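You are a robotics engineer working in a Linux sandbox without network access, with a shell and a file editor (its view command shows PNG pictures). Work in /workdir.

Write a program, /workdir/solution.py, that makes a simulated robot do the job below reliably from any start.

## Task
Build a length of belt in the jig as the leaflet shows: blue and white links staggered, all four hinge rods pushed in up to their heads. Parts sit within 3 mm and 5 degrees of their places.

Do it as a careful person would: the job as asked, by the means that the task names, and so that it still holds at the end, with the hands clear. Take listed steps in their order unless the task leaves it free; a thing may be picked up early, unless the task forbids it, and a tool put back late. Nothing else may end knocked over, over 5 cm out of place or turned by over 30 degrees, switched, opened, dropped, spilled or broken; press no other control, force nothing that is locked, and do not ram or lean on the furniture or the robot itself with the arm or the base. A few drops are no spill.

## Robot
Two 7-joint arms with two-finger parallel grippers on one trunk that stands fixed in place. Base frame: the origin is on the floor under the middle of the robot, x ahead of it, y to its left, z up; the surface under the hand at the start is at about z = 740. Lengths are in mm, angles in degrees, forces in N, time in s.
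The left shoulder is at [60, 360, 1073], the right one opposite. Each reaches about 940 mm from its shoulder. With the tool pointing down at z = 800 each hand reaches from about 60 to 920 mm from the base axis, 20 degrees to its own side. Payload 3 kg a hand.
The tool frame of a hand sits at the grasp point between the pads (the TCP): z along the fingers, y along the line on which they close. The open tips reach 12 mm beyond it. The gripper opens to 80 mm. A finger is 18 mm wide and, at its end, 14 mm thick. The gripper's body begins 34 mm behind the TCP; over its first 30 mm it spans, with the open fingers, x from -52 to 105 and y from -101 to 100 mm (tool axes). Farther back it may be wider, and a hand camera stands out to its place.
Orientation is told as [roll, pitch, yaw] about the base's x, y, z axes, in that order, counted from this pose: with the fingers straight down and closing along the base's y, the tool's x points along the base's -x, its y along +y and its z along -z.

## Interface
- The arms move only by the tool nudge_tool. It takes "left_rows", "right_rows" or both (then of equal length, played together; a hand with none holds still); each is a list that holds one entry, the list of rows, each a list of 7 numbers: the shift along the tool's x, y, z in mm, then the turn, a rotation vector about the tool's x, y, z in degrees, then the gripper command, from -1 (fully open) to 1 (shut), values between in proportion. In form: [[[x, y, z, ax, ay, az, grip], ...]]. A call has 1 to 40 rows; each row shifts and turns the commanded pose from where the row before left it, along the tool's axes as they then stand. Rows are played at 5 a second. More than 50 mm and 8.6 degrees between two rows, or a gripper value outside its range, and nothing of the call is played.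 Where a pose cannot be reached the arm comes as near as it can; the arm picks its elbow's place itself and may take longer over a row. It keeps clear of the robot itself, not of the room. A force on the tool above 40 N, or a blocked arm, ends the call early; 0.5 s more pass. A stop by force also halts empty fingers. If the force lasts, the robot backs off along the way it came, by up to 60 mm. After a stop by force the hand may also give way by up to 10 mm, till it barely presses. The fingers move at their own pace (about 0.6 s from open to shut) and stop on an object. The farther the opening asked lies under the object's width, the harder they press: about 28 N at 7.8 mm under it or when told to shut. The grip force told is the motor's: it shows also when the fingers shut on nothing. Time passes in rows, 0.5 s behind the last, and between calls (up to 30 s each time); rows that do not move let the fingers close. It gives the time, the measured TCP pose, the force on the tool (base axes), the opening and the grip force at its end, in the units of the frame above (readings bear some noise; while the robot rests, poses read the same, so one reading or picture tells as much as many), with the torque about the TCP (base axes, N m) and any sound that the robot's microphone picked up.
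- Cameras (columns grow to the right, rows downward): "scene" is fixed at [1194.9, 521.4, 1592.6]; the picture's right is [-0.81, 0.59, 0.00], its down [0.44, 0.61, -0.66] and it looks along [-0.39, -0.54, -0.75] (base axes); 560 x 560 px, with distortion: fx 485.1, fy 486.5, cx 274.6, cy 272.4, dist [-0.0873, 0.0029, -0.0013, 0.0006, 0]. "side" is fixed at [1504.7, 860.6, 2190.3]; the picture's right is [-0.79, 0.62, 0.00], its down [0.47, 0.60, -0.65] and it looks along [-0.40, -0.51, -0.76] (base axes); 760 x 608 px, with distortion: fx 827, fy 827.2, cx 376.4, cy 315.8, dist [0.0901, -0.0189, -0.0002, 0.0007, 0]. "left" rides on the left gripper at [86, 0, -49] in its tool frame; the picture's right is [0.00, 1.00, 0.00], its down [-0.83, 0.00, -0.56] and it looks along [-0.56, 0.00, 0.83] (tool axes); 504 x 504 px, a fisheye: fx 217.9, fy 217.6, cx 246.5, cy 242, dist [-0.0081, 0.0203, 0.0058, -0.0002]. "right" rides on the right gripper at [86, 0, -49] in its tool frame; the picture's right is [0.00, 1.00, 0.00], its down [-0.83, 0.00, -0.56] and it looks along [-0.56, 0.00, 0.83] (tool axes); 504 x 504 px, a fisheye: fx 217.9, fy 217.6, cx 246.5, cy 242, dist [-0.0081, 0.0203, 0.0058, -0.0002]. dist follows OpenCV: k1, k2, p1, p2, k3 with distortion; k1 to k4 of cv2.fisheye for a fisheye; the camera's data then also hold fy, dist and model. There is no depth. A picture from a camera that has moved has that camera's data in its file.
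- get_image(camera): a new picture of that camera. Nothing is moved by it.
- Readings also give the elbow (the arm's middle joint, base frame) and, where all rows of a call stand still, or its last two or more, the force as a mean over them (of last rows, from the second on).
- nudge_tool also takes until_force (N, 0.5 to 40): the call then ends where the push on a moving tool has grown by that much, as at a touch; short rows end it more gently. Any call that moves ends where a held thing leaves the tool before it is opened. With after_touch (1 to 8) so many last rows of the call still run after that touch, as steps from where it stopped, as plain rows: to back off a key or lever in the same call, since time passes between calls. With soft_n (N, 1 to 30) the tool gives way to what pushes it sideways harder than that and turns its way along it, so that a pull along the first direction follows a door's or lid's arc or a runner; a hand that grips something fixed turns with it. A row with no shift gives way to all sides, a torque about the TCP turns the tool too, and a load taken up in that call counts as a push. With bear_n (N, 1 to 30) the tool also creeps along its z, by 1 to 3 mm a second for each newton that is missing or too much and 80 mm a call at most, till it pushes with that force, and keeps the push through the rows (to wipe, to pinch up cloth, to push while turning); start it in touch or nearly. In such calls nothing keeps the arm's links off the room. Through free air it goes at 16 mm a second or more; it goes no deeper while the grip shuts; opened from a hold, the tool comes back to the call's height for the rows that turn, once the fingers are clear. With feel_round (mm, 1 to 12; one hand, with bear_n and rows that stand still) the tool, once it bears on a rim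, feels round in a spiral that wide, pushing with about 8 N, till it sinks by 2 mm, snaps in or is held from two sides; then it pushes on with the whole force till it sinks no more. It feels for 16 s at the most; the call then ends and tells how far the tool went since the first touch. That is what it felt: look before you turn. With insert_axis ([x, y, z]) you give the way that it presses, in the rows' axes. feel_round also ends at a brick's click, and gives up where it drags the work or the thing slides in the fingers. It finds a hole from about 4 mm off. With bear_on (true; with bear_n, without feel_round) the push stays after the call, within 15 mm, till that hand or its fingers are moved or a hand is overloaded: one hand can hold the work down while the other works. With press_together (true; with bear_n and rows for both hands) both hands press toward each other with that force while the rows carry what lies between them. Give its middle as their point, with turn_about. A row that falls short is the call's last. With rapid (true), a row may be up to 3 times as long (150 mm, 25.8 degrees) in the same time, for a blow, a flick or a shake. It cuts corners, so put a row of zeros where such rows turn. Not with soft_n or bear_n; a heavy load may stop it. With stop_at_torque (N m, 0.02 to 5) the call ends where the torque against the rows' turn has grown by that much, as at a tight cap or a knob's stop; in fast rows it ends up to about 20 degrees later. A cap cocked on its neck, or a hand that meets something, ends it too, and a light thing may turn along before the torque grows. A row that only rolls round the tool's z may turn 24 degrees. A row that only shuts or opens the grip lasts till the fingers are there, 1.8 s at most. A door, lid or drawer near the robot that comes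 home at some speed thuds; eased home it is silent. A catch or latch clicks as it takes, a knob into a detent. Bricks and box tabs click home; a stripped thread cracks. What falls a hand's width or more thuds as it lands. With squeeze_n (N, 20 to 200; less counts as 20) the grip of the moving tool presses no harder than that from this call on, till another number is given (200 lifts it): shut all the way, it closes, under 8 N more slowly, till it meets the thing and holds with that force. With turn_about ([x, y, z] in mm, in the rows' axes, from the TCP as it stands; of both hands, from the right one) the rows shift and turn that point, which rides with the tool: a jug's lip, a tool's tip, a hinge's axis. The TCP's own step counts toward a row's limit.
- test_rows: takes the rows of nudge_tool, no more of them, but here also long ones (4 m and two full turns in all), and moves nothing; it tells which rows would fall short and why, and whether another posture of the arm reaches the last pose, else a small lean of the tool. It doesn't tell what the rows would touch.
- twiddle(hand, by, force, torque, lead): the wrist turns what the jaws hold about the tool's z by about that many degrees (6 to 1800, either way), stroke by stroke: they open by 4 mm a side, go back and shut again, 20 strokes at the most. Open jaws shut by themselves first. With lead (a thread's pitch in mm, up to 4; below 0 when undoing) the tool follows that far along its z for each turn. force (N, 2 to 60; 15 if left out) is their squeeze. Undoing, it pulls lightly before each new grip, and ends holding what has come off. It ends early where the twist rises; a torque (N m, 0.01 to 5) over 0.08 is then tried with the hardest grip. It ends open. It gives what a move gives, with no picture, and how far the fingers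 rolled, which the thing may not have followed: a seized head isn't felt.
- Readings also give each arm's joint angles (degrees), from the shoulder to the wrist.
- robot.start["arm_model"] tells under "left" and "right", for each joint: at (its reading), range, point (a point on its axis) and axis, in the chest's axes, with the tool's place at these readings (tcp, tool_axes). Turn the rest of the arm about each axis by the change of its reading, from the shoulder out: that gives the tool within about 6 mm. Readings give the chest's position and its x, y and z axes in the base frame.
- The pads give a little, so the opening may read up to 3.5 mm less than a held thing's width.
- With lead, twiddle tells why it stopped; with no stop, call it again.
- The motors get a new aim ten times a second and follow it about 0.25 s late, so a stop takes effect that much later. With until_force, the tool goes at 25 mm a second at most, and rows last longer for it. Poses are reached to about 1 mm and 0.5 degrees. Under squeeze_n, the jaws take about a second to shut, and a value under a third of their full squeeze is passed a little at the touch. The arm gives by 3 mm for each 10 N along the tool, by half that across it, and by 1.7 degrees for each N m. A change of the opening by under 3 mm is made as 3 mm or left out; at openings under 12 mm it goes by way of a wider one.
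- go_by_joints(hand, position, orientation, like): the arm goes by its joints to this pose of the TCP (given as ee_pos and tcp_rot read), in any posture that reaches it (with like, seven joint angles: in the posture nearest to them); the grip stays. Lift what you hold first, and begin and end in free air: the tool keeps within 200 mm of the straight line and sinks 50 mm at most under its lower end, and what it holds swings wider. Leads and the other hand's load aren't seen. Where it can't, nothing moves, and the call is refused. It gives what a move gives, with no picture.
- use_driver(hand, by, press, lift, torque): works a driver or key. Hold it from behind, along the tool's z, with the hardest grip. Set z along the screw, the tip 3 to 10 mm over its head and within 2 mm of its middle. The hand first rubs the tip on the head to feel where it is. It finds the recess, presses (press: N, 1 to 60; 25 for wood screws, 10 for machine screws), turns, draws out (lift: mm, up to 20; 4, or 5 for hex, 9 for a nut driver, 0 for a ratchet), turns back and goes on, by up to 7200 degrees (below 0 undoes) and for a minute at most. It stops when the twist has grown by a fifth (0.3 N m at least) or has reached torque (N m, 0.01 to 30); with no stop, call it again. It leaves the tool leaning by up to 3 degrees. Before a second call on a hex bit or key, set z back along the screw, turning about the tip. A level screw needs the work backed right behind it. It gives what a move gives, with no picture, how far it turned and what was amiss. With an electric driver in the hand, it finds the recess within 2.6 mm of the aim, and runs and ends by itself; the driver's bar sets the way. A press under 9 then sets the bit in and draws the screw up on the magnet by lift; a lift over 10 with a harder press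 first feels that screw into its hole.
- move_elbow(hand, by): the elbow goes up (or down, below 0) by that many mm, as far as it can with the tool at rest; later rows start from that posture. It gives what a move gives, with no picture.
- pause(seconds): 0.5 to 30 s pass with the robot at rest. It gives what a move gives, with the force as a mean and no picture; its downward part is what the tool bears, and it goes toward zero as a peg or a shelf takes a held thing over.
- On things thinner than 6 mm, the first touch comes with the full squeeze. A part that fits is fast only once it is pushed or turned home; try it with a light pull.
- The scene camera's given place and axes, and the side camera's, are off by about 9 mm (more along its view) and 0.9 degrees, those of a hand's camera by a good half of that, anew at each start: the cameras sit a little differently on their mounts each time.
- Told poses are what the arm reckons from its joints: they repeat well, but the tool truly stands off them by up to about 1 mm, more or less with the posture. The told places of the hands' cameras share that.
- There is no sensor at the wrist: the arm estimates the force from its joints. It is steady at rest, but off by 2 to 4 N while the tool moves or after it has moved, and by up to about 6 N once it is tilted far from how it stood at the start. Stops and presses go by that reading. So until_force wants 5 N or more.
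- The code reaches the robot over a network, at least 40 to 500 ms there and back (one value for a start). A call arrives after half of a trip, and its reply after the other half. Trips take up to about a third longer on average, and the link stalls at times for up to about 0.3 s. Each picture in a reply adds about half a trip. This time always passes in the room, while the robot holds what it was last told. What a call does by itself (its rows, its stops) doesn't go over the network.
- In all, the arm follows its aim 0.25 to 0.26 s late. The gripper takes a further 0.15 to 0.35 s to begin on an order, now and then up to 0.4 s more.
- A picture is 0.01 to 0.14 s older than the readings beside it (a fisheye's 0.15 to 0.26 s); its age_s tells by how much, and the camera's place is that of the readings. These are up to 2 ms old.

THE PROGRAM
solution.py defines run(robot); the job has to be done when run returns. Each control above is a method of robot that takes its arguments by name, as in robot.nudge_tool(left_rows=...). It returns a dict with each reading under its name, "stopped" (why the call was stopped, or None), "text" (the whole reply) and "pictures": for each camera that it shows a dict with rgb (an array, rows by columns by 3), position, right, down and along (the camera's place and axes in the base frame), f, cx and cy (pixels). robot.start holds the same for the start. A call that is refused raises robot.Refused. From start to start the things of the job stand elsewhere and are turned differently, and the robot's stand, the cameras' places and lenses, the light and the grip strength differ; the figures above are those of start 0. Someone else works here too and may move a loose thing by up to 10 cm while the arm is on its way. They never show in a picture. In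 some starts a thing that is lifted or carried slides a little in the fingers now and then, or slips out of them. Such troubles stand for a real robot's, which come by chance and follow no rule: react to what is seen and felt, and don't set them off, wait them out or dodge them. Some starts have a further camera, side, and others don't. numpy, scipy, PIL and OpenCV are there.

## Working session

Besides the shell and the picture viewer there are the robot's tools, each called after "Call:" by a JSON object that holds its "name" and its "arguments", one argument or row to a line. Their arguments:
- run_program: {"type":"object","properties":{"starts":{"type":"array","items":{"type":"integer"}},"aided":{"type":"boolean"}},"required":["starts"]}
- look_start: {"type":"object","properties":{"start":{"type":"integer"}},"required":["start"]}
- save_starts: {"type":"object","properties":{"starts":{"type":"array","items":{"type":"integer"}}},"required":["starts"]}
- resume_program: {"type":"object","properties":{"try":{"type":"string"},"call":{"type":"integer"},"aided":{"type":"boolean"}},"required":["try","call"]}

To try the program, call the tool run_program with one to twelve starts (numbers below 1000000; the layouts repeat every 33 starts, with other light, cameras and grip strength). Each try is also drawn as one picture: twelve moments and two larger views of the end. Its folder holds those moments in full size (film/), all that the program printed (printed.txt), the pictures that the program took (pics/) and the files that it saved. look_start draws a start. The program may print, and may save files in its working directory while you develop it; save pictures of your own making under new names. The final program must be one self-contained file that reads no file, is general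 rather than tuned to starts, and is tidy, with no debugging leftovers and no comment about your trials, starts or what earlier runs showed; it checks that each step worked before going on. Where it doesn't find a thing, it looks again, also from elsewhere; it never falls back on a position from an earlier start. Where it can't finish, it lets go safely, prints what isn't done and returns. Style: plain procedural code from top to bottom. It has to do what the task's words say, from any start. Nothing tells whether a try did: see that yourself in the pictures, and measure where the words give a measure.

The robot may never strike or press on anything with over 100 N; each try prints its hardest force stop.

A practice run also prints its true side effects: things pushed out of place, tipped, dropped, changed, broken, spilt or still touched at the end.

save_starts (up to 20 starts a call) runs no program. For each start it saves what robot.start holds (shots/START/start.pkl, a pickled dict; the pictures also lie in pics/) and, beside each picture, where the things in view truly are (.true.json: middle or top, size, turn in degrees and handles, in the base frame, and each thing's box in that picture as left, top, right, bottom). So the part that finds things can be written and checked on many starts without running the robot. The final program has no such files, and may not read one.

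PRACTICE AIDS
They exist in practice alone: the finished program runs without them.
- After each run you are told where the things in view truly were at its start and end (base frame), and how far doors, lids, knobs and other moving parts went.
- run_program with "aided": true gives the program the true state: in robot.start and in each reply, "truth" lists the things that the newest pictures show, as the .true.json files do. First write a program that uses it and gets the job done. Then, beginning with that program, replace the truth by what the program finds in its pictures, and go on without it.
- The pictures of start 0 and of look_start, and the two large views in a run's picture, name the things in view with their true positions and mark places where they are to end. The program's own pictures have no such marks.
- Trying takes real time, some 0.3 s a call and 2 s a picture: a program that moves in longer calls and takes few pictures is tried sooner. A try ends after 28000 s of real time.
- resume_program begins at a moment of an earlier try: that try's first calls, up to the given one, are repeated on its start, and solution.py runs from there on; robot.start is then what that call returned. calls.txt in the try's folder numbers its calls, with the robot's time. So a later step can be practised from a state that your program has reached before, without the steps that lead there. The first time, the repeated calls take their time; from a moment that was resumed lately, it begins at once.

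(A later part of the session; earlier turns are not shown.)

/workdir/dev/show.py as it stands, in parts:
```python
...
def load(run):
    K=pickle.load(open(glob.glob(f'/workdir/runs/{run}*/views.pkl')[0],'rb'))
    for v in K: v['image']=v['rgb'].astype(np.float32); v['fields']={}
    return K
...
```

```bash
cd /workdir; python3 - <<'E'
import glob, cv2, numpy as np, json
fs=sorted(glob.glob('runs/023_start196/film/*'))
ims=[cv2.imread(f) for f in fs]
cv2.imwrite('dev/f196_0.png',cv2.resize(ims[0],None,fx=2,fy=2))
g=[cv2.cvtColor(i,cv2.COLOR_BGR2GRAY).astype(np.float32) for i in ims]
tiles=[]
for f,i in zip(fs,g):
    d=np.clip(128+3*(i-g[0]),0,255).astype(np.uint8)[60:280,110:370]
    d=cv2.resize(d,None,fx=1.5,fy=1.5)
    cv2.putText(d,f.split('/')[-1],(5,20),0,0.6,255,2)
    tiles.append(d)
cv2.imwrite('dev/f196_diff.png',np.vstack([np.hstack(tiles[r*4:r*4+4]) for r in range(3)]))
for f in sorted(glob.glob('runs/023_start196/pics/*.json')):
    j=json.load(open(f)); print(f.split('/')[-1], np.round(j['position']), np.round(j['along'],2))
E
```

```text
000_left.json [ 593.  133. 1125.] [ 0.56  0.   -0.83]
000_right.json [ 416. -325. 1104.] [ 0.56  0.   -0.83]
000_scene.json [1211. -720. 1490.] [-0.45  0.6  -0.67]
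000_side.json [1078.  505. 1490.] [-0.37 -0.61 -0.7 ]
008_left.json [ 414.  289. 1113.] [ 0.56  0.   -0.83]
013_left.json [ 684.  230. 1114.] [ 0.56 -0.   -0.83]
023_right.json [ 414. -289. 1114.] [ 0.56  0.   -0.83]
027_right.json [ 685. -230. 1114.] [ 0.56  0.   -0.83]
032_right.json [634. -63. 920.] [ 0.43 -0.37 -0.83]
037_right.json [ 661. -210.  920.] [ 0.28  0.48 -0.83]
042_right.json [ 801. -159.  920.] [-0.53  0.19 -0.83]
053_left.json [ 599. -150.  919.] [ 0.52  0.22 -0.83]
058_left.json [667. -18. 919.] [ 0.13 -0.55 -0.83]
063_left.json [ 764. -124.  939.] [-0.33 -0.01 -0.94]
068_left.json [ 634. -123.  861.] [-0.51 -0.24 -0.83]
078_left.json [659. 126. 853.] [-0.4  -0.4  -0.83]
094_right.json [538.   6. 863.] [ 0.4   0.4  -0.83]
108_right.json [ 767. -240.  883.] [ 0.    0.56 -0.83]
118_right.json [ 768. -240.  865.] [ 0.    0.56 -0.83]
128_right.json [ 767. -240.  893.] [ 0.01  0.56 -0.83]
132_right.json [ 527. -356.  862.] [ 0.43  0.37 -0.83]
142_right.json [ 768. -165.  883.] [-0.    0.56 -0.83]
152_right.json [ 768. -165.  865.] [ 0.    0.56 -0.83]
163_right.json [ 768. -165.  893.] [ 0.    0.57 -0.82]
168_right.json [ 652. -432.  863.] [ 0.56  0.01 -0.83]
176_right.json [ 730. -265.  884.] [-0.    0.57 -0.82]
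182_right.json [ 730. -264.  865.] [-0.    0.56 -0.83]
193_right.json [ 730. -264.  894.] [-0.    0.56 -0.83]
198_right.json [ 668. -640.  862.] [ 0.02  0.56 -0.83]
206_right.json [ 730. -190.  884.] [ 0.    0.56 -0.83]
211_right.json [ 730. -190.  866.] [-0.    0.57 -0.82]
216_right.json [ 730. -190.  894.] [-0.    0.56 -0.83]
221_right.json [ 671. -326.  863.] [ 0.54  0.16 -0.83]
229_right.json [ 692. -240.  883.] [ 0.    0.57 -0.82]
239_right.json [ 692. -240.  866.] [-0.    0.56 -0.83]
250_right.json [ 691. -240.  894.] [-0.    0.56 -0.83]
259_left.json [388. 121. 862.] [ 0.54  0.16 -0.83]
268_left.json [690.   6. 883.] [ 0.01 -0.56 -0.83]
272_left.json [691.   5. 864.] [-0.   -0.56 -0.83]
283_left.json [692.   6. 893.] [-0.   -0.56 -0.83]
293_right.json [ 944. -222.  896.] [-0.18 -0.02 -0.98]
303_right.json [ 654. -238.  917.] [-0.    0.18 -0.98]
313_right.json [ 655. -236.  899.] [-0.01  0.17 -0.99]
321_right.json [ 655. -238.  926.] [-0.    0.18 -0.98]
331_left.json [680.  33. 862.] [ 0.56  0.   -0.83]
341_left.json [653. -19. 883.] [-0.   -0.56 -0.83]
350_left.json [655. -20. 866.] [-0.02 -0.55 -0.83]
360_left.json [654. -19. 894.] [-0.01 -0.56 -0.83]
365_left.json [670. -33. 914.] [ 0.13 -0.55 -0.83]
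369_left.json [ 794. -145.  931.] [-0.33  0.03 -0.94]
374_left.json [663. 323. 834.] [ 0.45 -0.59 -0.67]
382_left.json [748. 223. 814.] [ 0.   -0.75 -0.67]
385_left.json [749. 206. 808.] [-0.01 -0.75 -0.67]
396_left.json [748. 110. 808.] [-0.01 -0.75 -0.67]
407_left.json [748.  80. 855.] [ 0.   -0.74 -0.67]
411_left.json [656. -47. 914.] [ 0.11 -0.55 -0.83]
415_left.json [636. 301. 835.] [ 0.45 -0.59 -0.67]
423_left.json [710. 222. 813.] [ 0.   -0.75 -0.67]
426_left.json [710. 205. 808.] [ 0.   -0.75 -0.67]
439_left.json [709. 108. 807.] [ 0.   -0.75 -0.67]
449_left.json [711.  71. 871.] [-0.   -0.63 -0.78]
453_left.json [639. -59. 913.] [ 0.1  -0.56 -0.83]
459_left.json [690. 346. 834.] [ 0.45 -0.6  -0.66]
466_left.json [672. 222. 814.] [ 0.   -0.74 -0.67]
474_left.json [671. 204. 808.] [-0.   -0.74 -0.67]
489_left.json [673. 110. 808.] [ 0.   -0.75 -0.67]
499_left.json [672.  71. 871.] [ 0.   -0.63 -0.77]
503_left.json [717. 365. 835.] [ 0.45 -0.59 -0.67]
513_left.json [634. 223. 813.] [-0.   -0.75 -0.67]
521_left.json [634. 204. 807.] [ 0.01 -0.75 -0.67]
535_left.json [634. 107. 807.] [ 0.   -0.74 -0.67]
546_left.json [634.  72. 870.] [-0.   -0.63 -0.77]
547_left.json [634.  72. 870.] [-0.   -0.63 -0.77]
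548_left.json [634.  72. 870.] [-0.   -0.63 -0.77]
549_left.json [634.  72. 870.] [-0.   -0.63 -0.77]
```

View /workdir/dev/f196_diff.png

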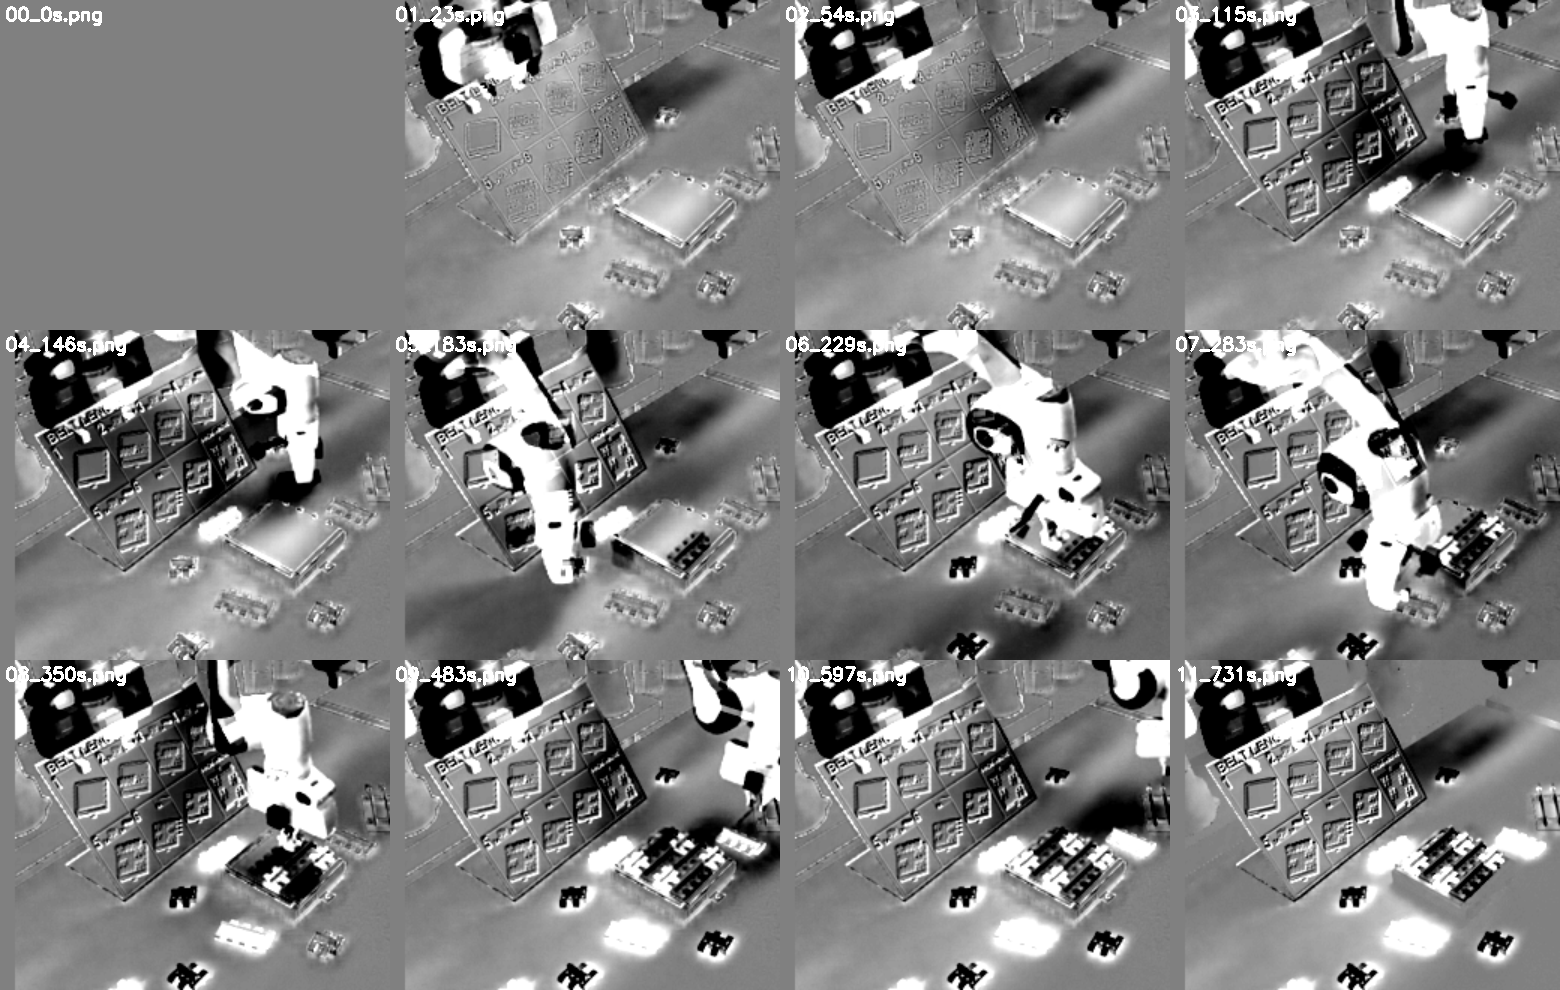

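```bash
cd /workdir; sed -n 40,100p runs/023_start196/calls.txt | tr '\n' ';'; python3 - <<'E'
import glob, cv2, numpy as np, json
d='runs/023_start196/pics/'
t=[]
for n in ['053_left','058_left','063_left','068_left','078_left','094_right']:
    i=cv2.imread(d+n+'.png'); cv2.putText(i,n,(5,20),0,0.7,(0,255,255),2); t.append(i)
cv2.imwrite('dev/f196_hand.png',np.vstack([np.hstack(t[:3]),np.hstack(t[3:])]))
E
grep -n "^def " solution.py
```

```text
40 56.3 s nudge_tool;41 58.9 s go_by_joints;42 61.6 s go_by_joints;43 62.8 s nudge_tool;44 62.9 s get_image;45 63.8 s nudge_tool;46 66.9 s go_by_joints;47 68.1 s nudge_tool;48 68.2 s get_image;49 69.1 s nudge_tool;50 72.0 s go_by_joints;51 73.2 s nudge_tool;52 73.2 s get_image;53 102.3 s nudge_tool;54 103.7 s go_by_joints;55 104.9 s nudge_tool;56 105.0 s get_image;57 106.6 s nudge_tool;58 108.8 s nudge_tool;59 110.8 s nudge_tool;60 112.3 s nudge_tool;61 113.8 s go_by_joints;62 114.8 s go_by_joints;63 116.0 s nudge_tool;64 116.1 s get_image;65 117.9 s nudge_tool;66 119.7 s nudge_tool;67 121.4 s nudge_tool;68 123.2 s nudge_tool;69 125.2 s nudge_tool;70 127.5 s go_by_joints;71 129.0 s go_by_joints;72 130.2 s nudge_tool;73 131.4 s nudge_tool;74 133.4 s go_by_joints;75 135.4 s go_by_joints;76 136.6 s nudge_tool;77 136.7 s get_image;78 138.4 s nudge_tool;79 139.4 s nudge_tool;80 140.4 s nudge_tool;81 141.4 s nudge_tool;82 142.4 s nudge_tool;83 143.3 s nudge_tool;84 145.5 s nudge_tool;85 147.5 s nudge_tool;86 148.8 s nudge_tool;87 150.2 s go_by_joints;88 151.9 s go_by_joints;89 153.1 s nudge_tool;90 153.2 s get_image;91 154.2 s nudge_tool;92 155.8 s nudge_tool;93 157.0 s nudge_tool;94 158.0 s nudge_tool;95 159.0 s nudge_tool;96 160.0 s nudge_tool;97 161.0 s nudge_tool;98 162.0 s nudge_tool;99 162.1 s get_image;100 163.4 s nudge_tool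;34:def frame(shift=(0, 0, 0), turn=(0, 0, 0)):
42:def flat(x, y, z, yaw=0.0):
46:def place(pose, points):
50:def turn_of(pose):
54:def yaw_of(pose):
59:def tilt_of(pose):
63:def wrap(angle, period=360.0):
67:def unit(vectors):
73:def box(x0, x1, y0, y1, z0, z1):
77:def planes_of(solids):
87:def heights(planes, points):
92:def make_shape(solids, lines=(), plain=(), step=2.5):
124:def link_shape(cells, pose):
140:def jig_shape():
150:def rod_shape():
159:def leaflet_shape():
181:def gripper_planes(opening):
194:def pixels(view, points):
203:def in_picture(view, spots):
209:def sample(image, spots, how=cv2.INTER_LINEAR):
214:def layer(view, kind):
225:def hidden(planes, points, eye, grow=0.0):
235:def in_sight(view, points, others=()):
245:def visible_edges(view, kind, pose, others=()):
255:def edges_in_picture(view, kind, pose, index):
265:def match_edges(view, kind, pose, index, reach):
295:def fit(views, kind, pose, freedom=LEVEL, others=(), reaches=(4, 4, 3, 3, 2, 2, 2)):
312:def edge_field(view, kind, blur):
323:def search(views, kind, poses, radius, step, blur=1.0, others=(), ground=None):
352:def on_map(points):
357:def relief(solids):
365:def from_above(view, height, others=()):
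377:def patches(mask, least, most):
383:def find_jig(views):
400:def find_leaflet(views, jig):
407:def tinted(colours, seen, kind):
421:def best_fit(views, kind, poses, radius, others, freedom=LEVEL, tries=3):
429:def find_links(view, kind, height, others):
442:def find_overturned(views, others):
449:def lying_rod(head, direction, height):
455:def orange_at(view, pose, strips):
460:def orange_across(view, point, direction):
466:def shaft_seen(view, rod, poses):
472:def tipped_as_seen(view, rod):
479:def find_rods(view, others):
498:def slid_along(views, rod):
505:def find_fallen(views, kind, middle, ground, others):
563:def tool_at(x, y, z, yaw, pitch=0.0, roll=0.0):
568:def raised(pose, height):
572:def shoulder_of(hand):
576:def read_arm(reading, hand):
585:def chain(hand, angles):
598:def heading_of(hand, points):
604:def joints_for(hand, tools, swing):
626:def strain(hand, angles, misses):
634:def solids_of(things):
644:def widened(solids, by):
649:def room_at(solids, points):
654:def lift_needed(hand, angles, solids, carried=(), spare=MARGIN):
670:def effort(hand, tools, solids, swings=SWINGS):
692:def station(hand, tool, angles):
699:def poses_between(stations):
712:def route(hand, a, b, solids, carried):
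747:def rib_grip(pitch, offset=0.0, skew=0.0, roll=0.0):
753:def head_grip(lean, roll, height):
758:def head_push(lean, roll, yaw):
764:def cheapest(plans):
768:def plan_transfers(links, goal, solids):
784:def outline_of(kind):
788:def fingers_of(opening):
794:def awkward_grips(kind, link, solids):
821:def righting_grips(kind, link, solids):
838:def free_spots(kind, link, goal, jig, solids):
851:def best_spot(hand, tool, hold, spots, solids):
859:def plan_fetch(kind, link, goal, jig, solids):
869:def on_rest(rod):
873:def effort_along(hand, hinge, gaps, grips, solids):
879:def plan_rod(rods, hinge, solids):
897:def plan_stroke(hinge, first, last, contact, choices, solids, used):
913:def measured(cell, hand):
919:def apart(a, b):
924:def play(cell, hand, poses, still=2, **limits):
939:def line(cell, hand, goal, step):
946:def move(cell, hand, goal, step=15, still=2):
950:def rise(cell, hand, height):
954:def creep(cell, hand, goal, force=8, step=3):
960:def settle(cell, hand, goal, tolerance=0.3):
973:def set_fingers(cell, hand, opening):
980:def holding(cell, hand):
984:def fixtures(cell):
991:def obstacles(cell, but=None):
997:def follow(cell, hand, poses, angles, solids, carried):
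1018:def travel(cell, hand, goal, work=(), part=None):
1041:def parking(hand):
1045:def park(cell, hand):
1056:def camera_pose(picture):
1062:def view_of(cell, hand, picture):
1068:def look(cell, hand):
1073:def vantage(cell, hand, point, height, twist):
1085:def look_at(cell, hand, point, height, twist=-40):
1091:def overview(cell, hand, x, y, yaw):
1098:def screens(cell, but=None):
1103:def jig_in(cell, view, others=()):
1111:def calibrate(cell, views, doubt):
1140:def overlaps(a, b):
1147:def needed_as(part):
1151:def lacking(cell):
1159:def take_stock(cell, views):
1174:def survey(cell, overviews=OVERVIEWS):
1182:def get_bearings(cell):
1211:def forget(cell, part):
1215:def surroundings(cell, but=None):
1219:def look_about(cell, hand, kind, middle):
1239:def find_again(cell, hand, part):
1246:def close_fit(cell, view, part):
1258:def let_go(cell, hand, opening=None):
1264:def pick_up(cell, part, plan):
1290:def carry(cell, hand, part, goal, work):
1300:def see_in_hand(cell, view, part):
1321:def set_down(cell, hand, part, spot):
1341:def lay_link(cell, hand, part, end):
1369:def seated(cell, view, jig, k):
1378:def check_links(cell, hand, places, twists):
1392:def check_belt(cell):
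1398:def choose_link(cell, k):
1421:def lay_next_link(cell):
1451:def line_up(cell, hand, part, hinge):
1467:def inside_belt(view, part):
1472:def thread_rod(cell, hand, part, hinge):
1495:def measure_rod(cell, hand, y):
1510:def start_rod(cell, y):
1538:def push_rod(cell, y):
1555:def draw_rod_back(cell, y):
1572:def finish_rod(cell, y):
1587:def open_hinges(cell):
1591:def try_next_step(cell):
1601:def build_belt(cell):
1614:def stand_clear(cell):
1624:def run(robot):
```

View /workdir/dev/f196_hand.png

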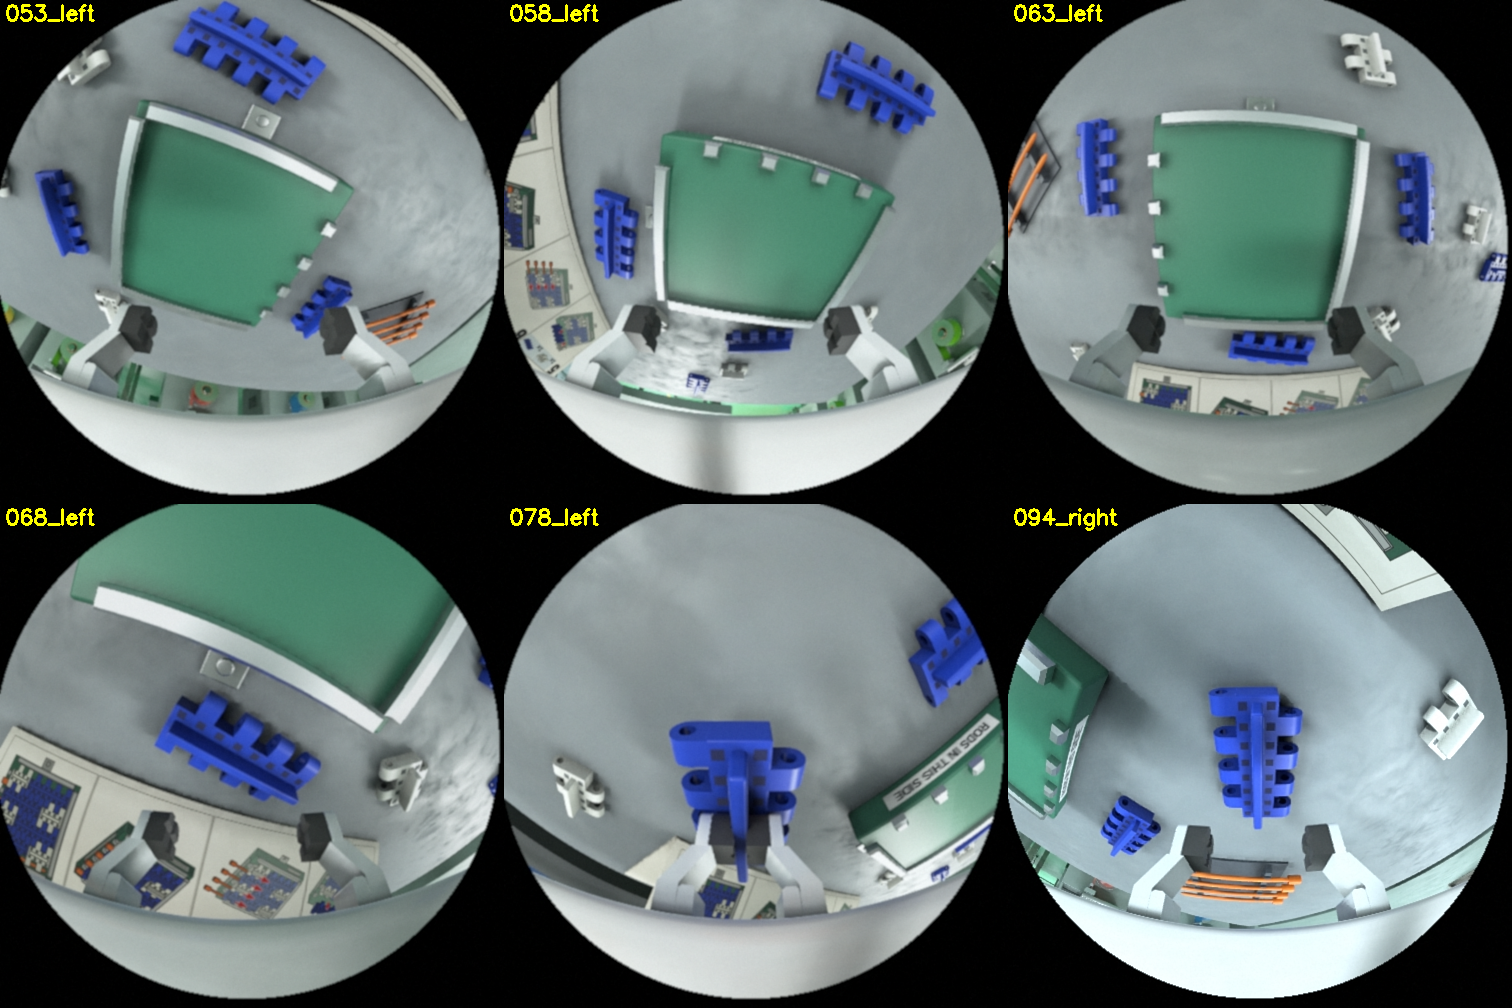

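```bash
cd /workdir; sed -n 1,32p solution.py; sed -n 155,192p solution.py; sed -n 396,406p solution.py; sed -n 545,868p solution.py
```

```text
"""Builds a length of modular belt in its jig: eight links, row by row, then four hinge rods.

Everything is located by fitting edge models of the parts to the pictures of the hand cameras.
Poses are 4 x 4 matrices in the base frame (mm, degrees).  The jig's frame has its origin in the
middle of its floor, x towards the side where the rods go in and y from the first row to the last.
"""
import itertools
from types import SimpleNamespace

import cv2
import numpy as np
from numpy.linalg import inv, norm
from scipy.optimize import least_squares
from scipy.spatial import ConvexHull
from scipy.spatial.transform import Rotation

HANDS = ("left", "right")
TABLE = 740.0                       # height of the bench top
JIG_HEIGHT = 30.0                   # the jig's floor above the bench
PITCH = 38.0                        # from one row of the belt to the next
ROD_TIP = 156.0                     # from the middle of a rod's head to its tip
ROD_HOME = 82.6                     # x of the middle of a head that lies against the belt
ROD_REST = 19.0                     # a rod's axis above the bench, on the rest
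SHAFT_ORANGE = 23.0                 # red over green, above which a rod's pale shaft is taken as seen

# The leaflet's steps: colour, x and y of each link, then y of each hinge.
LINK_PLACES = [("blue", -25, -57), ("white", 50, -57), ("white", -50, -19), ("blue", 25, -19),
               ("blue", -25, 19), ("white", 50, 19), ("white", -50, 57), ("blue", 25, 57)]
HINGES = [-38, 0, 38, 76]


# ---------------------------------------------------------------- poses

    return make_shape([turned((-7.7, 6.05), (7.7, 6.05)), turned((-7, 3.03), (-150, 3.03), (-155.6, 0.9))], step=4)


def leaflet_shape():
    """The leaflet's stand: the origin in the middle of its front foot, the face rising towards +y."""
    normal = (0, -0.891, 0.454)
    corners = [(-210, 0, 1), (210, 0, 1), (210, 135, 265), (-210, 135, 265)]
    outline = [(corners[k - 1], corners[k], normal, 0) for k in range(4)]
    stand = np.array(corners + [(-210, 193, 0), (210, 193, 0)], float)
    return make_shape([], outline, [stand - (0, -1, 1)], step=6)


# The poses in which a white link may lie after a fall; each counts as a kind of link.
OVERTURNED = {"on end": frame((10, 0, 24.55), (0, -90, 0)),
              "on back": frame((0, 0, 23.9), (0, -144, 0)) @ flat(0, 0, 0, 90),
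              "on rib": frame((0, 0, 27.4), (0, -180, 0)) @ flat(0, 0, 0, 90)}
CELLS = {"blue": 4, "white": 2, **dict.fromkeys(OVERTURNED, 2)}     # knuckles on each side of a link
SHAPES = {"jig": jig_shape(), "rod": rod_shape(), "leaflet": leaflet_shape(),
          **{kind: link_shape(cells, OVERTURNED.get(kind, frame())) for kind, cells in CELLS.items()}}
# The points on which a part may come to rest.
FEET = {kind: [(side * x, side * y, 0) for side in (-1, 1) for end in 12.5 * cells - 6.25 - 25 * np.arange(cells)
               for x, y in ((end, 19), (end, 7), (end - 12.5, 7))] for kind, cells in CELLS.items()}
FEET["rod"] = [(4, 0, -6), (-4, 0, -6)] + [(x, 0, -3) for x in range(-150, -10, 4)]


def gripper_planes(opening):
    """What the gripper hides from its own camera, in the tool's frame."""
    gap = opening / 2
    solids = [box(-30, 14, -102, 102, -100, -31.5)]
    for side in (-1, 1):
        solids.append(box(-10.5, 10.5, side * (gap - 1.5), side * (gap + 15.5), -10.5, 13))
        solids.append(np.vstack([box(-11, 11, side * (gap + 6), side * (gap + 16), -9, -7),
                                 box(-13, 13, side * (gap + 10), side * (gap + 30), -36, -22)]))
    return planes_of(solids)


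# ---------------------------------------------------------------- pictures
                    found.append(fit([view], "jig", pose, (5, 5, 3, 0.3, 0.3, 5)))
    return max(found, key=lambda entry: entry[1], default=(None, 0.0))


def find_leaflet(views, jig):
    """The leaflet stands behind the jig and faces it."""
    poses = [flat(*place(jig, (0, 250, 0))[:2], TABLE, yaw_of(jig) + a) for a in range(-30, 31, 2)]
    _, pose = search(views, "leaflet", poses, 168, 6, 2.5)[0]
    return search(views, "leaflet", [pose @ flat(0, 0, 0, a) for a in np.arange(-3, 3.1, 0.5)], 12, 2)[0][1]


                         box(-20, 20, -100, 100, -140, -60), box(-52, -28, -20, 20, -83, -43)])
# Balls that fill the arm: a joint, how far from it along its axis and along the next joint's, and the radius.
ARM_BALLS = np.array([(2, -200, 0, 60), (2, -140, 0, 60), (2, -80, 0, 60), (3, -55, 0, 58), (3, 0, 0, 58),
                      (3, 55, 0, 58), (4, -350, 0, 56), (4, -290, 0, 56), (4, -230, 0, 56), (4, -180, 45, 50),
                      (4, -130, 80, 36), (4, -70, 88, 36), (4, 0, 72, 55), (4, 0, 0, 55)])
BOUNDS = {"blue": box(-50, 50, -26, 26, 0, 28), "white": box(-25, 25, -26, 26, 0, 28),
          "on end": box(-18, 10, -26, 26, 0, 50), "on back": box(-27, 19, -25, 25, 0, 37),
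          "on rib": box(-26, 26, -25, 25, 0, 28), "jig": box(-87, 87, -96, 96, -JIG_HEIGHT, 9),
          "rod": box(-ROD_TIP, 8, -6, 6, -6, 6), "rest": box(-150, -8, -20, 20, -ROD_REST, 1),
          "leaflet": np.array([(x, y, z) for x in (-213, 213) for y, z in ((-3, 0), (135, 269), (197, 0))], float)}
UNDERSIDES = {kind: np.array([(x, y, BOUNDS[kind][0, 2]) for x in np.linspace(*BOUNDS[kind][[0, -1], 0], 7)
                              for y in BOUNDS[kind][[0, -1], 1]]) for kind in (*CELLS, "rod")}
BOX_NORMALS = np.array([(1, 0, 0), (-1, 0, 0), (0, 1, 0), (0, -1, 0), (0, 0, 1)], float)
LEAFLET_NORMALS = np.vstack([BOX_NORMALS[:2], unit(np.array(
    [(x, y, z) for x in (-1, 0, 1)
     for y, z in ((-0.89, 0.45), (-0.5, 0.87), (0, 1), (0.6, 0.8), (0.97, 0.22), (-1, 0), (1, 0))]))])


def tool_at(x, y, z, yaw, pitch=0.0, roll=0.0):
    """A pose of the tool; a pitch above zero raises the camera, and the roll is about the level x axis."""
    return flat(x, y, z, yaw) @ frame(turn=(roll, 0, 0)) @ frame(turn=(0, pitch, 0)) @ DOWN


def raised(pose, height):
    return frame((0, 0, height)) @ pose


def shoulder_of(hand):
    return np.array([60.0, 360.0 * SIDE[hand], 1073.0])


def read_arm(reading, hand):
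    told, chest = reading["arm_model"][hand], frame(reading["chest position"])
    tool = frame(told["tcp"])
    for pose, axes in ((chest, reading["chest axes"]), (tool, told["tool_axes"])):
        pose[:3, :3] = Rotation.from_matrix(np.transpose(axes)).as_matrix()
    return SimpleNamespace(at=np.array(told["at"]), limits=np.transpose(told["range"]), tool=chest @ tool,
                           points=place(chest, told["point"]), axes=unit(np.array(told["axis"]) @ chest[:3, :3].T))


def chain(hand, angles):
    """For each set of joint angles: the tool's pose, a point on each joint's axis, and those axes."""
    arm = ARMS[hand]
    turns = Rotation.from_rotvec(((angles - arm.at)[..., None] * arm.axes).reshape(-1, 3), degrees=True)
    moves = np.tile(np.eye(4), (len(angles), 7, 1, 1))
    moves[..., :3, :3] = turns.as_matrix().reshape(-1, 7, 3, 3)
    moves[..., :3, 3] = arm.points - np.einsum("nkij,kj->nki", moves[..., :3, :3], arm.points)
    for k in range(1, 7):
        moves[:, k] = moves[:, k - 1] @ moves[:, k]
    points, axes = (np.einsum("nkij,kj->nki", moves[..., :3, :3], vectors) for vectors in (arm.points, arm.axes))
    return moves[:, 6] @ arm.tool, points + moves[..., :3, 3], axes


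def heading_of(hand, points):
    """In which direction the points lie from the shoulder."""
    ahead = points - shoulder_of(hand)
    return np.degrees(np.arctan2(ahead[..., 1], ahead[..., 0]))


def joints_for(hand, tools, swing):
    """The joint angles that take the tool to each pose, and by how much they miss it."""
    heading = heading_of(hand, tools[:, :3, 3] - 150 * tools[:, :3, 2])
    angles, misses = np.tile((0.0, 45, 0, 90, 0, 50, 0), (len(tools), 1)), np.zeros(len(tools))
    angles[:, 0], angles[:, 2] = -SIDE[hand] * heading - 0.6 * swing, swing
    angles[:, 6] = SIDE[hand] * (np.degrees(np.arctan2(-tools[:, 0, 1], tools[:, 1, 1])) - heading)
    free, going = [0, 1, 3, 4, 5, 6], np.arange(len(tools))
    for repeat in range(12):
        now, points, axes = chain(hand, angles[going])
        turns = Rotation.from_matrix(tools[going, :3, :3] @ now[:, :3, :3].transpose(0, 2, 1)).as_rotvec()
        errors = np.hstack([tools[going, :3, 3] - now[:, :3, 3], 300 * turns])
        slopes = np.dstack([np.cross(axes, now[:, None, :3, 3] - points), 300 * axes])[:, free]
        steps = np.linalg.solve(slopes @ slopes.transpose(0, 2, 1) + 60 * np.eye(6), slopes @ errors[..., None])[..., 0]
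        angles[going[:, None], free] += np.degrees(steps) / np.maximum(abs(steps).max(1, keepdims=True) / 0.5, 1)
        angles[:, 6] = wrap(angles[:, 6] + 45) - 45
        angles, misses[going] = np.clip(angles, *ARMS[hand].limits), norm(errors, axis=1)
        going = going[misses[going] > 0.5]
        if not len(going):
            break
    return angles, misses


def strain(hand, angles, misses):
    """How awkward each posture is: 0 is easy, infinite is out of reach."""
    slack = np.minimum(angles - ARMS[hand].limits[0], ARMS[hand].limits[1] - angles).min(1)
    cost = (np.maximum(62 - angles[:, 3], 0) ** 2 / 15 + np.maximum(24 - slack, 0) + 0.4 * abs(angles[:, 2])
            + np.maximum(22 - angles[:, 5], 0) ** 2 / 9 + np.maximum(abs(angles[:, 4]) - 70, 0))
    return np.where((misses > 1) | (slack < 4) | (angles[:, 3] < 30), np.inf, cost)


def solids_of(things):
    """The things' outer bounds, as planes in the base frame that face upwards or sideways."""
    solids = []
    for kind, pose in things:
        corners = place(pose, BOUNDS[kind])
        normals = (LEAFLET_NORMALS if kind == "leaflet" else BOX_NORMALS) @ flat(0, 0, 0, yaw_of(pose))[:3, :3].T
        solids.append(np.c_[normals, -(normals @ corners.T).max(1)])
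    return solids


def widened(solids, by):
    """The solids with a wider berth round the leaflet, which is the second of them."""
    return [planes - (0, 0, 0, by * (k == 1)) for k, planes in enumerate(solids)]


def room_at(solids, points):
    """How far each point lies outside the nearest solid."""
    return np.min([heights(planes, np.array(points)).max(-1) for planes in solids], 0)


def lift_needed(hand, angles, solids, carried=(), spare=MARGIN):
    """How far each posture must rise for the arm, the hand and the carried points to clear the bench and the solids."""
    tools, joints, axes = chain(hand, angles)
    own = np.vstack([box(0, 0, 0, 0, -250, -150)[:2], HAND_POINTS, *carried])
    joint, along, across, radius = ARM_BALLS.T
    axes[:, ::2] *= -SIDE[hand]     # the left arm's rolling joints count the other way round
    points = np.hstack([joints[:, joint] + along[:, None] * axes[:, joint] + across[:, None] * axes[:, joint + 1],
                        own @ tools[:, :3, :3].transpose(0, 2, 1) + tools[:, None, :3, 3]])
    room = MARGIN + np.concatenate([radius + spare, (50, 50), np.zeros(len(own) - 2)])
    lifts = TABLE + room - points[..., 2]
    for planes in solids:
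        over = ((room[:, None] - heights(planes, points)) / np.maximum(planes[:, 2], 1e-6)).min(-1)
        lifts = np.maximum(lifts, np.minimum(over, 400))
    return lifts.max(1)


def effort(hand, tools, solids, swings=SWINGS):
    """The strain of working at each pose and of standing above it; infinite where there is no room."""
    tools = np.array(tools)
    best = np.full(len(tools), np.inf)
    near = norm(tools[:, :3, 3] - 207 * tools[:, :3, 2] - shoulder_of(hand), axis=1) < 808
    for swing in swings:
        todo = np.flatnonzero(near & (best > 0.4 * abs(swing)))
        if len(todo):
            angles, misses = joints_for(hand, tools[todo], swing)
            above = joints_for(hand, raised(tools[todo], 45), swing)
            cost = np.maximum(strain(hand, angles, misses), strain(hand, *above))
            better = cost < best[todo]
            todo, angles, cost = todo[better], angles[better], cost[better]
        if len(todo):
            lifts = lift_needed(hand, angles, solids)
            cost += np.clip(lift_needed(hand, angles, widened(solids[:2], 10), spare=25), 0, 30)
            best[todo] = np.minimum(best[todo], cost + np.where(lifts > 2.5, np.inf, 2 * np.maximum(lifts + 3, 0)))
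    for tool in MISSED:
        best += 40 * np.exp(-((((tools - tool) * (4, 4, 4, 0.1)) ** 2).sum((1, 2))))
    return best


def station(hand, tool, angles):
    """A tool's pose as its place, its yaw wound the way the wrist is, its lean, and the elbow's swing."""
    wound = heading_of(hand, tool[:3, 3]) + SIDE[hand] * angles[6]
    yaw = wound + wrap(yaw_of(tool) - wound)
    return np.array([*tool[:3, 3], yaw, *turn_of(flat(0, 0, 0, -yaw) @ tool @ DOWN), angles[2]])


def poses_between(stations):
    """Poses in small steps from station to station, and the swing at each."""
    line = [stations[:1]]
    for a, b in zip(stations, stations[1:]):
        count = max(norm(b[:3] - a[:3]) / 24, (abs(b[3] - a[3]) + norm(b[4:] - a[4:])) / 8, 1)
        line.append(np.linspace(a, b, 1 + int(np.ceil(count)))[1:])
    line = np.vstack(line)
    yaws, leans = (Rotation.from_rotvec(turns, degrees=True) for turns in (line[:, 3:4] * (0, 0, 1), line[:, 4:7]))
    poses = np.tile(np.eye(4), (len(line), 1, 1))
    poses[:, :3, :3], poses[:, :3, 3] = (yaws * leans).as_matrix(), line[:, :3]
    return poses @ DOWN, line[:, 7]


def route(hand, a, b, solids, carried):
    """The poses and joint angles of a way that rises just enough over what is low and goes round what is tall."""
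    spots = [(x, SIDE[hand] * y, min(a[2], b[2])) for x in range(400, 801, 80) for y in range(-100, 501, 100)]
    ways = [[a, b]] + [[a, np.r_[spot, a[3:]], np.r_[spot, b[3:]], b] for spot in [a[:3], b[:3]] + spots]
    ways += [[a, np.r_[spot, (a[3:] + b[3:]) / 2], b] for spot in spots]
    best = (np.inf, None, None)
    for stations in sorted(ways, key=lambda way: norm(np.diff(way, axis=0)[:, :3], axis=1).sum()):
        poses, swings = poses_between(np.array(stations))
        if 4 * len(poses) >= best[0]:
            continue
        steps = np.maximum(abs(np.arange(len(poses)) - np.arange(len(poses))[:, None]) - 1, 0)
        for repeat in range(5):
            angles, misses = joints_for(hand, poses, swings)
            lifts = lift_needed(hand, angles, solids, carried)
            if lifts.max() < 1 or repeat == 4:
                break
            poses[:, 2, 3] += np.maximum((lifts - 14 * steps).max(1), 0)
        extra = max(poses[:, 2, 3].max() - max(a[2], b[2], TABLE + 110), 0)
        faults = (misses > 3).sum() + 5 * (lifts > 3).sum() + 5 * (abs(np.diff(angles, axis=0)).max(1) > 30).sum()
        best = min(best, (4 * len(poses) + 2 * extra + 100 * faults, poses, angles), key=lambda entry: entry[0])
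        if not extra and not faults:
            break
    return best[1:]


# ---------------------------------------------------------------- ways to hold things
# A grip is the tool's pose in the frame of the thing that it holds.

ROLLS = (0, 6, -6, 12, -12, 18, -18, 24, -24, 30, -30)      # the hand may roll about a rod to clear the leaflet
LET_GO = 60         # how far a rod still sticks out when it is let go; held farther in, it would lever the links up
THREADING = range(LET_GO, 181, 20)                          # how far it sticks out on the way there
# For an overturned link: x and z of the point to grip, how far to tip it, and the opening of the fingers.
RIGHTING = {"on end": (-20, 34, 45, 22), "on back": (-6, 20, 72, 60), "on rib": (0, 22, 40, 60)}


def rib_grip(pitch, offset=0.0, skew=0.0, roll=0.0):
    """The fingertips astride a link's rib, just above its body."""
    angle = np.radians(pitch)
    return tool_at(offset, 0, 16.3 + 12 * np.cos(angle) + 9 * abs(np.sin(angle)) + 0.3 * abs(roll), skew, pitch, roll)


def head_grip(lean, roll, height):
    """The fingers on a rod's head, leaning towards its tip; the camera looks along the rod from behind."""
    return frame(turn=(roll, 0, 0)) @ tool_at(1, 0, height, 180, -lean)


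def head_push(lean, roll, yaw):
    """The edge of the shut fingertips against the back of a rod's head."""
    side = 1 if yaw == 0 else -1
    return frame(turn=(roll, 0, 0)) @ tool_at(8, 0, -2.5, yaw, side * lean) @ frame((-9 * side, 0, -12))


def cheapest(plans):
    return min(plans, key=lambda plan: plan.cost, default=SimpleNamespace(cost=np.inf))


def plan_transfers(links, goal, solids):
    """For each link, the easiest way to take it to the goal in one grip."""
    starts, ends = np.array([[link, link @ HALF_TURN] for link in links]), np.array([goal, goal @ HALF_TURN])
    plans = [[] for _ in links]
    for hand, pitch in itertools.product(HANDS, (0, -9, 9, -17, 17, -24, 24)):
        grip = rib_grip(pitch)
        laying = effort(hand, ends @ grip, solids) + abs(pitch)
        if laying.min() < np.inf:
            taking = effort(hand, starts.reshape(-1, 4, 4) @ grip, solids).reshape(-1, 2)
            for k, costs in enumerate(taking):
                plans[k].append(SimpleNamespace(
                    cost=costs.min() + laying.min() + norm(links[k][:3, 3] - shoulder_of(hand)) / 50, hand=hand,
                    start=starts[k, costs.argmin()], grip=grip, hold=grip, end=ends[laying.argmin()], opening=24))
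    return [cheapest(options) for options in plans]


def outline_of(kind):
    return np.array([(x, y, 5) for x in 12.5 * np.arange(-CELLS[kind], CELLS[kind] + 1, 2) for y in (-25, 0, 25)])


def fingers_of(opening):
    """Points on the outside of the two fingers, in the tool's frame."""
    return np.array([(x, side * (opening / 2 + y), z) for x in (-9, 9) for side in (-1, 1)
                     for y, z in ((0, 12), (14, 12), (14, -8), (21, -15), (28, -23))])


def awkward_grips(kind, link, solids):
    """Grips for a link that lies far off or hemmed in, the easiest first.

    The fingers may come askew to the rib: they turn the link as they shut.
    """
    far = 12.5 * CELLS[kind] - 13
    skews = (0, 20, -20, 38, -38, 55, -55) + ((70, -70) if kind == "white" else ())
    pitches = (0, -15, -25, -32, 15, 22, 27, 30, 33, 37, 42, 46)
    choices = list(itertools.product(pitches, (0, far, -far), skews, (0, 10, -10)))
    choices += itertools.product((0, 8, -8, 15, -15), (0, far, -far), skews[:3], (5, -5, 15, -15, 20, -20))
    openings = [min(15 + 18 * abs(np.tan(np.radians(skew))) + abs(skew) / 6, 59) for _, _, skew, _ in choices]
    grips, plans = np.array([rib_grip(*choice) for choice in choices]), []
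    fingers = np.array([place(grip, fingers_of(opening)) for grip, opening in zip(grips, openings)])
    for hand, start in itertools.product(HANDS, (link, link @ HALF_TURN)):
        room = room_at(solids, place(start, fingers)).min(1)
        costs = effort(hand, start @ grips, solids) + abs(np.array(choices)) @ (1, 0.4, 0.6, 5)
        costs += np.where(room < 0, np.inf, 8 * np.maximum(4 - room, 0))
        for k in np.argsort(costs)[:30]:
            pitch, offset, skew, _ = choices[k]
            turned = place(start @ flat(offset, 0, 0, skew) @ flat(-offset, 0, 0), outline_of(kind))
            squeeze = max(1 - room_at(solids, turned).min(), 0) if skew else 0
            opening = openings[k] + np.clip(room[k] - 3, 0, 7)
            plans.append(SimpleNamespace(cost=costs[k] + 10 * squeeze, hand=hand, start=start, grip=grips[k],
                                         hold=rib_grip(pitch, offset), opening=opening))
    return sorted((plan for plan in plans if plan.cost < np.inf), key=lambda plan: plan.cost)


def righting_grips(kind, link, solids):
    """Grips for an overturned link, the easiest first; it is set down tipped over to its next resting pose."""
    x, z, tip, opening = RIGHTING[kind]
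    tipped, plans = frame((-25, 0, 0), (0, tip, 0)), []
    tipped = raised(tipped, 1 - place(tipped, SHAPES[kind]["points"])[:, 2].min())
    for lean, yaw, up, roll in itertools.product((0, -15, -30), (0, 180), (0, 6, 12), (0, 12, -12)):
        grip, hold = (frame((x, 0, z + up), (0, lean, 0)) @ tool_at(0, 0, 0, yaw, 0, angle) for angle in (roll, 0))
        drop = max(MARGIN + 4 - place(tipped @ hold, HAND_POINTS)[:, 2].min(), 0)
        fingers = place(link @ grip, fingers_of(opening))
        crowding = max(-room_at(solids, fingers).min(), 0)
        for hand in HANDS if crowding < 10 and fingers[:, 2].min() > link[2, 3] + 2 else []:
            cost = effort(hand, [link @ grip], solids)[0] + drop ** 2 / 4 + up + 2 * abs(roll) + 4 * crowding
            plans.append(SimpleNamespace(cost=cost, hand=hand, start=link, grip=grip, opening=opening,
                                         hold=raised(tipped @ hold, drop)))
    return sorted((plan for plan in plans if plan.cost < 90), key=lambda plan: plan.cost)


def free_spots(kind, link, goal, jig, solids):
    """Poses on the bench where a link may be set down, each with the cost of going on from there to the goal."""
    spots = place(jig, [(x, y, -JIG_HEIGHT) for x in range(-420, 421, 28) for y in range(-196, 197, 28)])
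    spots = spots[np.min([norm(spots - shoulder_of(hand), axis=1) for hand in HANDS], 0) < 850]
    ends = np.array([flat(*spot, yaw) for spot in spots for yaw in range(0, 180, 45)])
    room = room_at(solids, outline_of(kind) @ ends[:, :3, :3].transpose(0, 2, 1) + ends[:, None, :3, 3]).min(1)
    costs = norm(ends[:, :3, 3] - link[:3, 3], axis=1) / 12 + np.maximum(30 - room, 0)
    free = np.flatnonzero(room > 14)
    free = free[np.argsort(costs[free])[:750:3]]
    costs = costs[free] + [min(plan.cost, 200) for plan in plan_transfers(ends[free], goal, solids)]
    return np.concatenate([ends[free], ends[free] @ HALF_TURN]), np.tile(costs, 2)


def best_spot(hand, tool, hold, spots, solids):
    """Of the free spots, the best for a hand that stands at this pose with this hold, and its cost."""
    ends, costs = spots
    turns = np.array([joints_for(hand, tools, 0)[0][:, 6] for tools in (ends @ hold, np.array([tool] * len(ends)))])
    costs = costs + effort(hand, ends @ hold, solids) + abs(turns[0] - turns[1]) / 8
    return ends[costs.argmin()], costs.min()


def plan_fetch(kind, link, goal, jig, solids):
    """A way to set a link down on a free spot from which it can be taken to the goal."""
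    plans = (righting_grips if kind in OVERTURNED else awkward_grips)(kind, link, solids)[:12]
    spots = plans and free_spots(kind, link, goal, jig, solids)
    for plan in plans:
        plan.end, onward = best_spot(plan.hand, plan.start @ plan.grip, plan.hold, spots, solids)
        plan.cost += onward
    return cheapest(plans)
```

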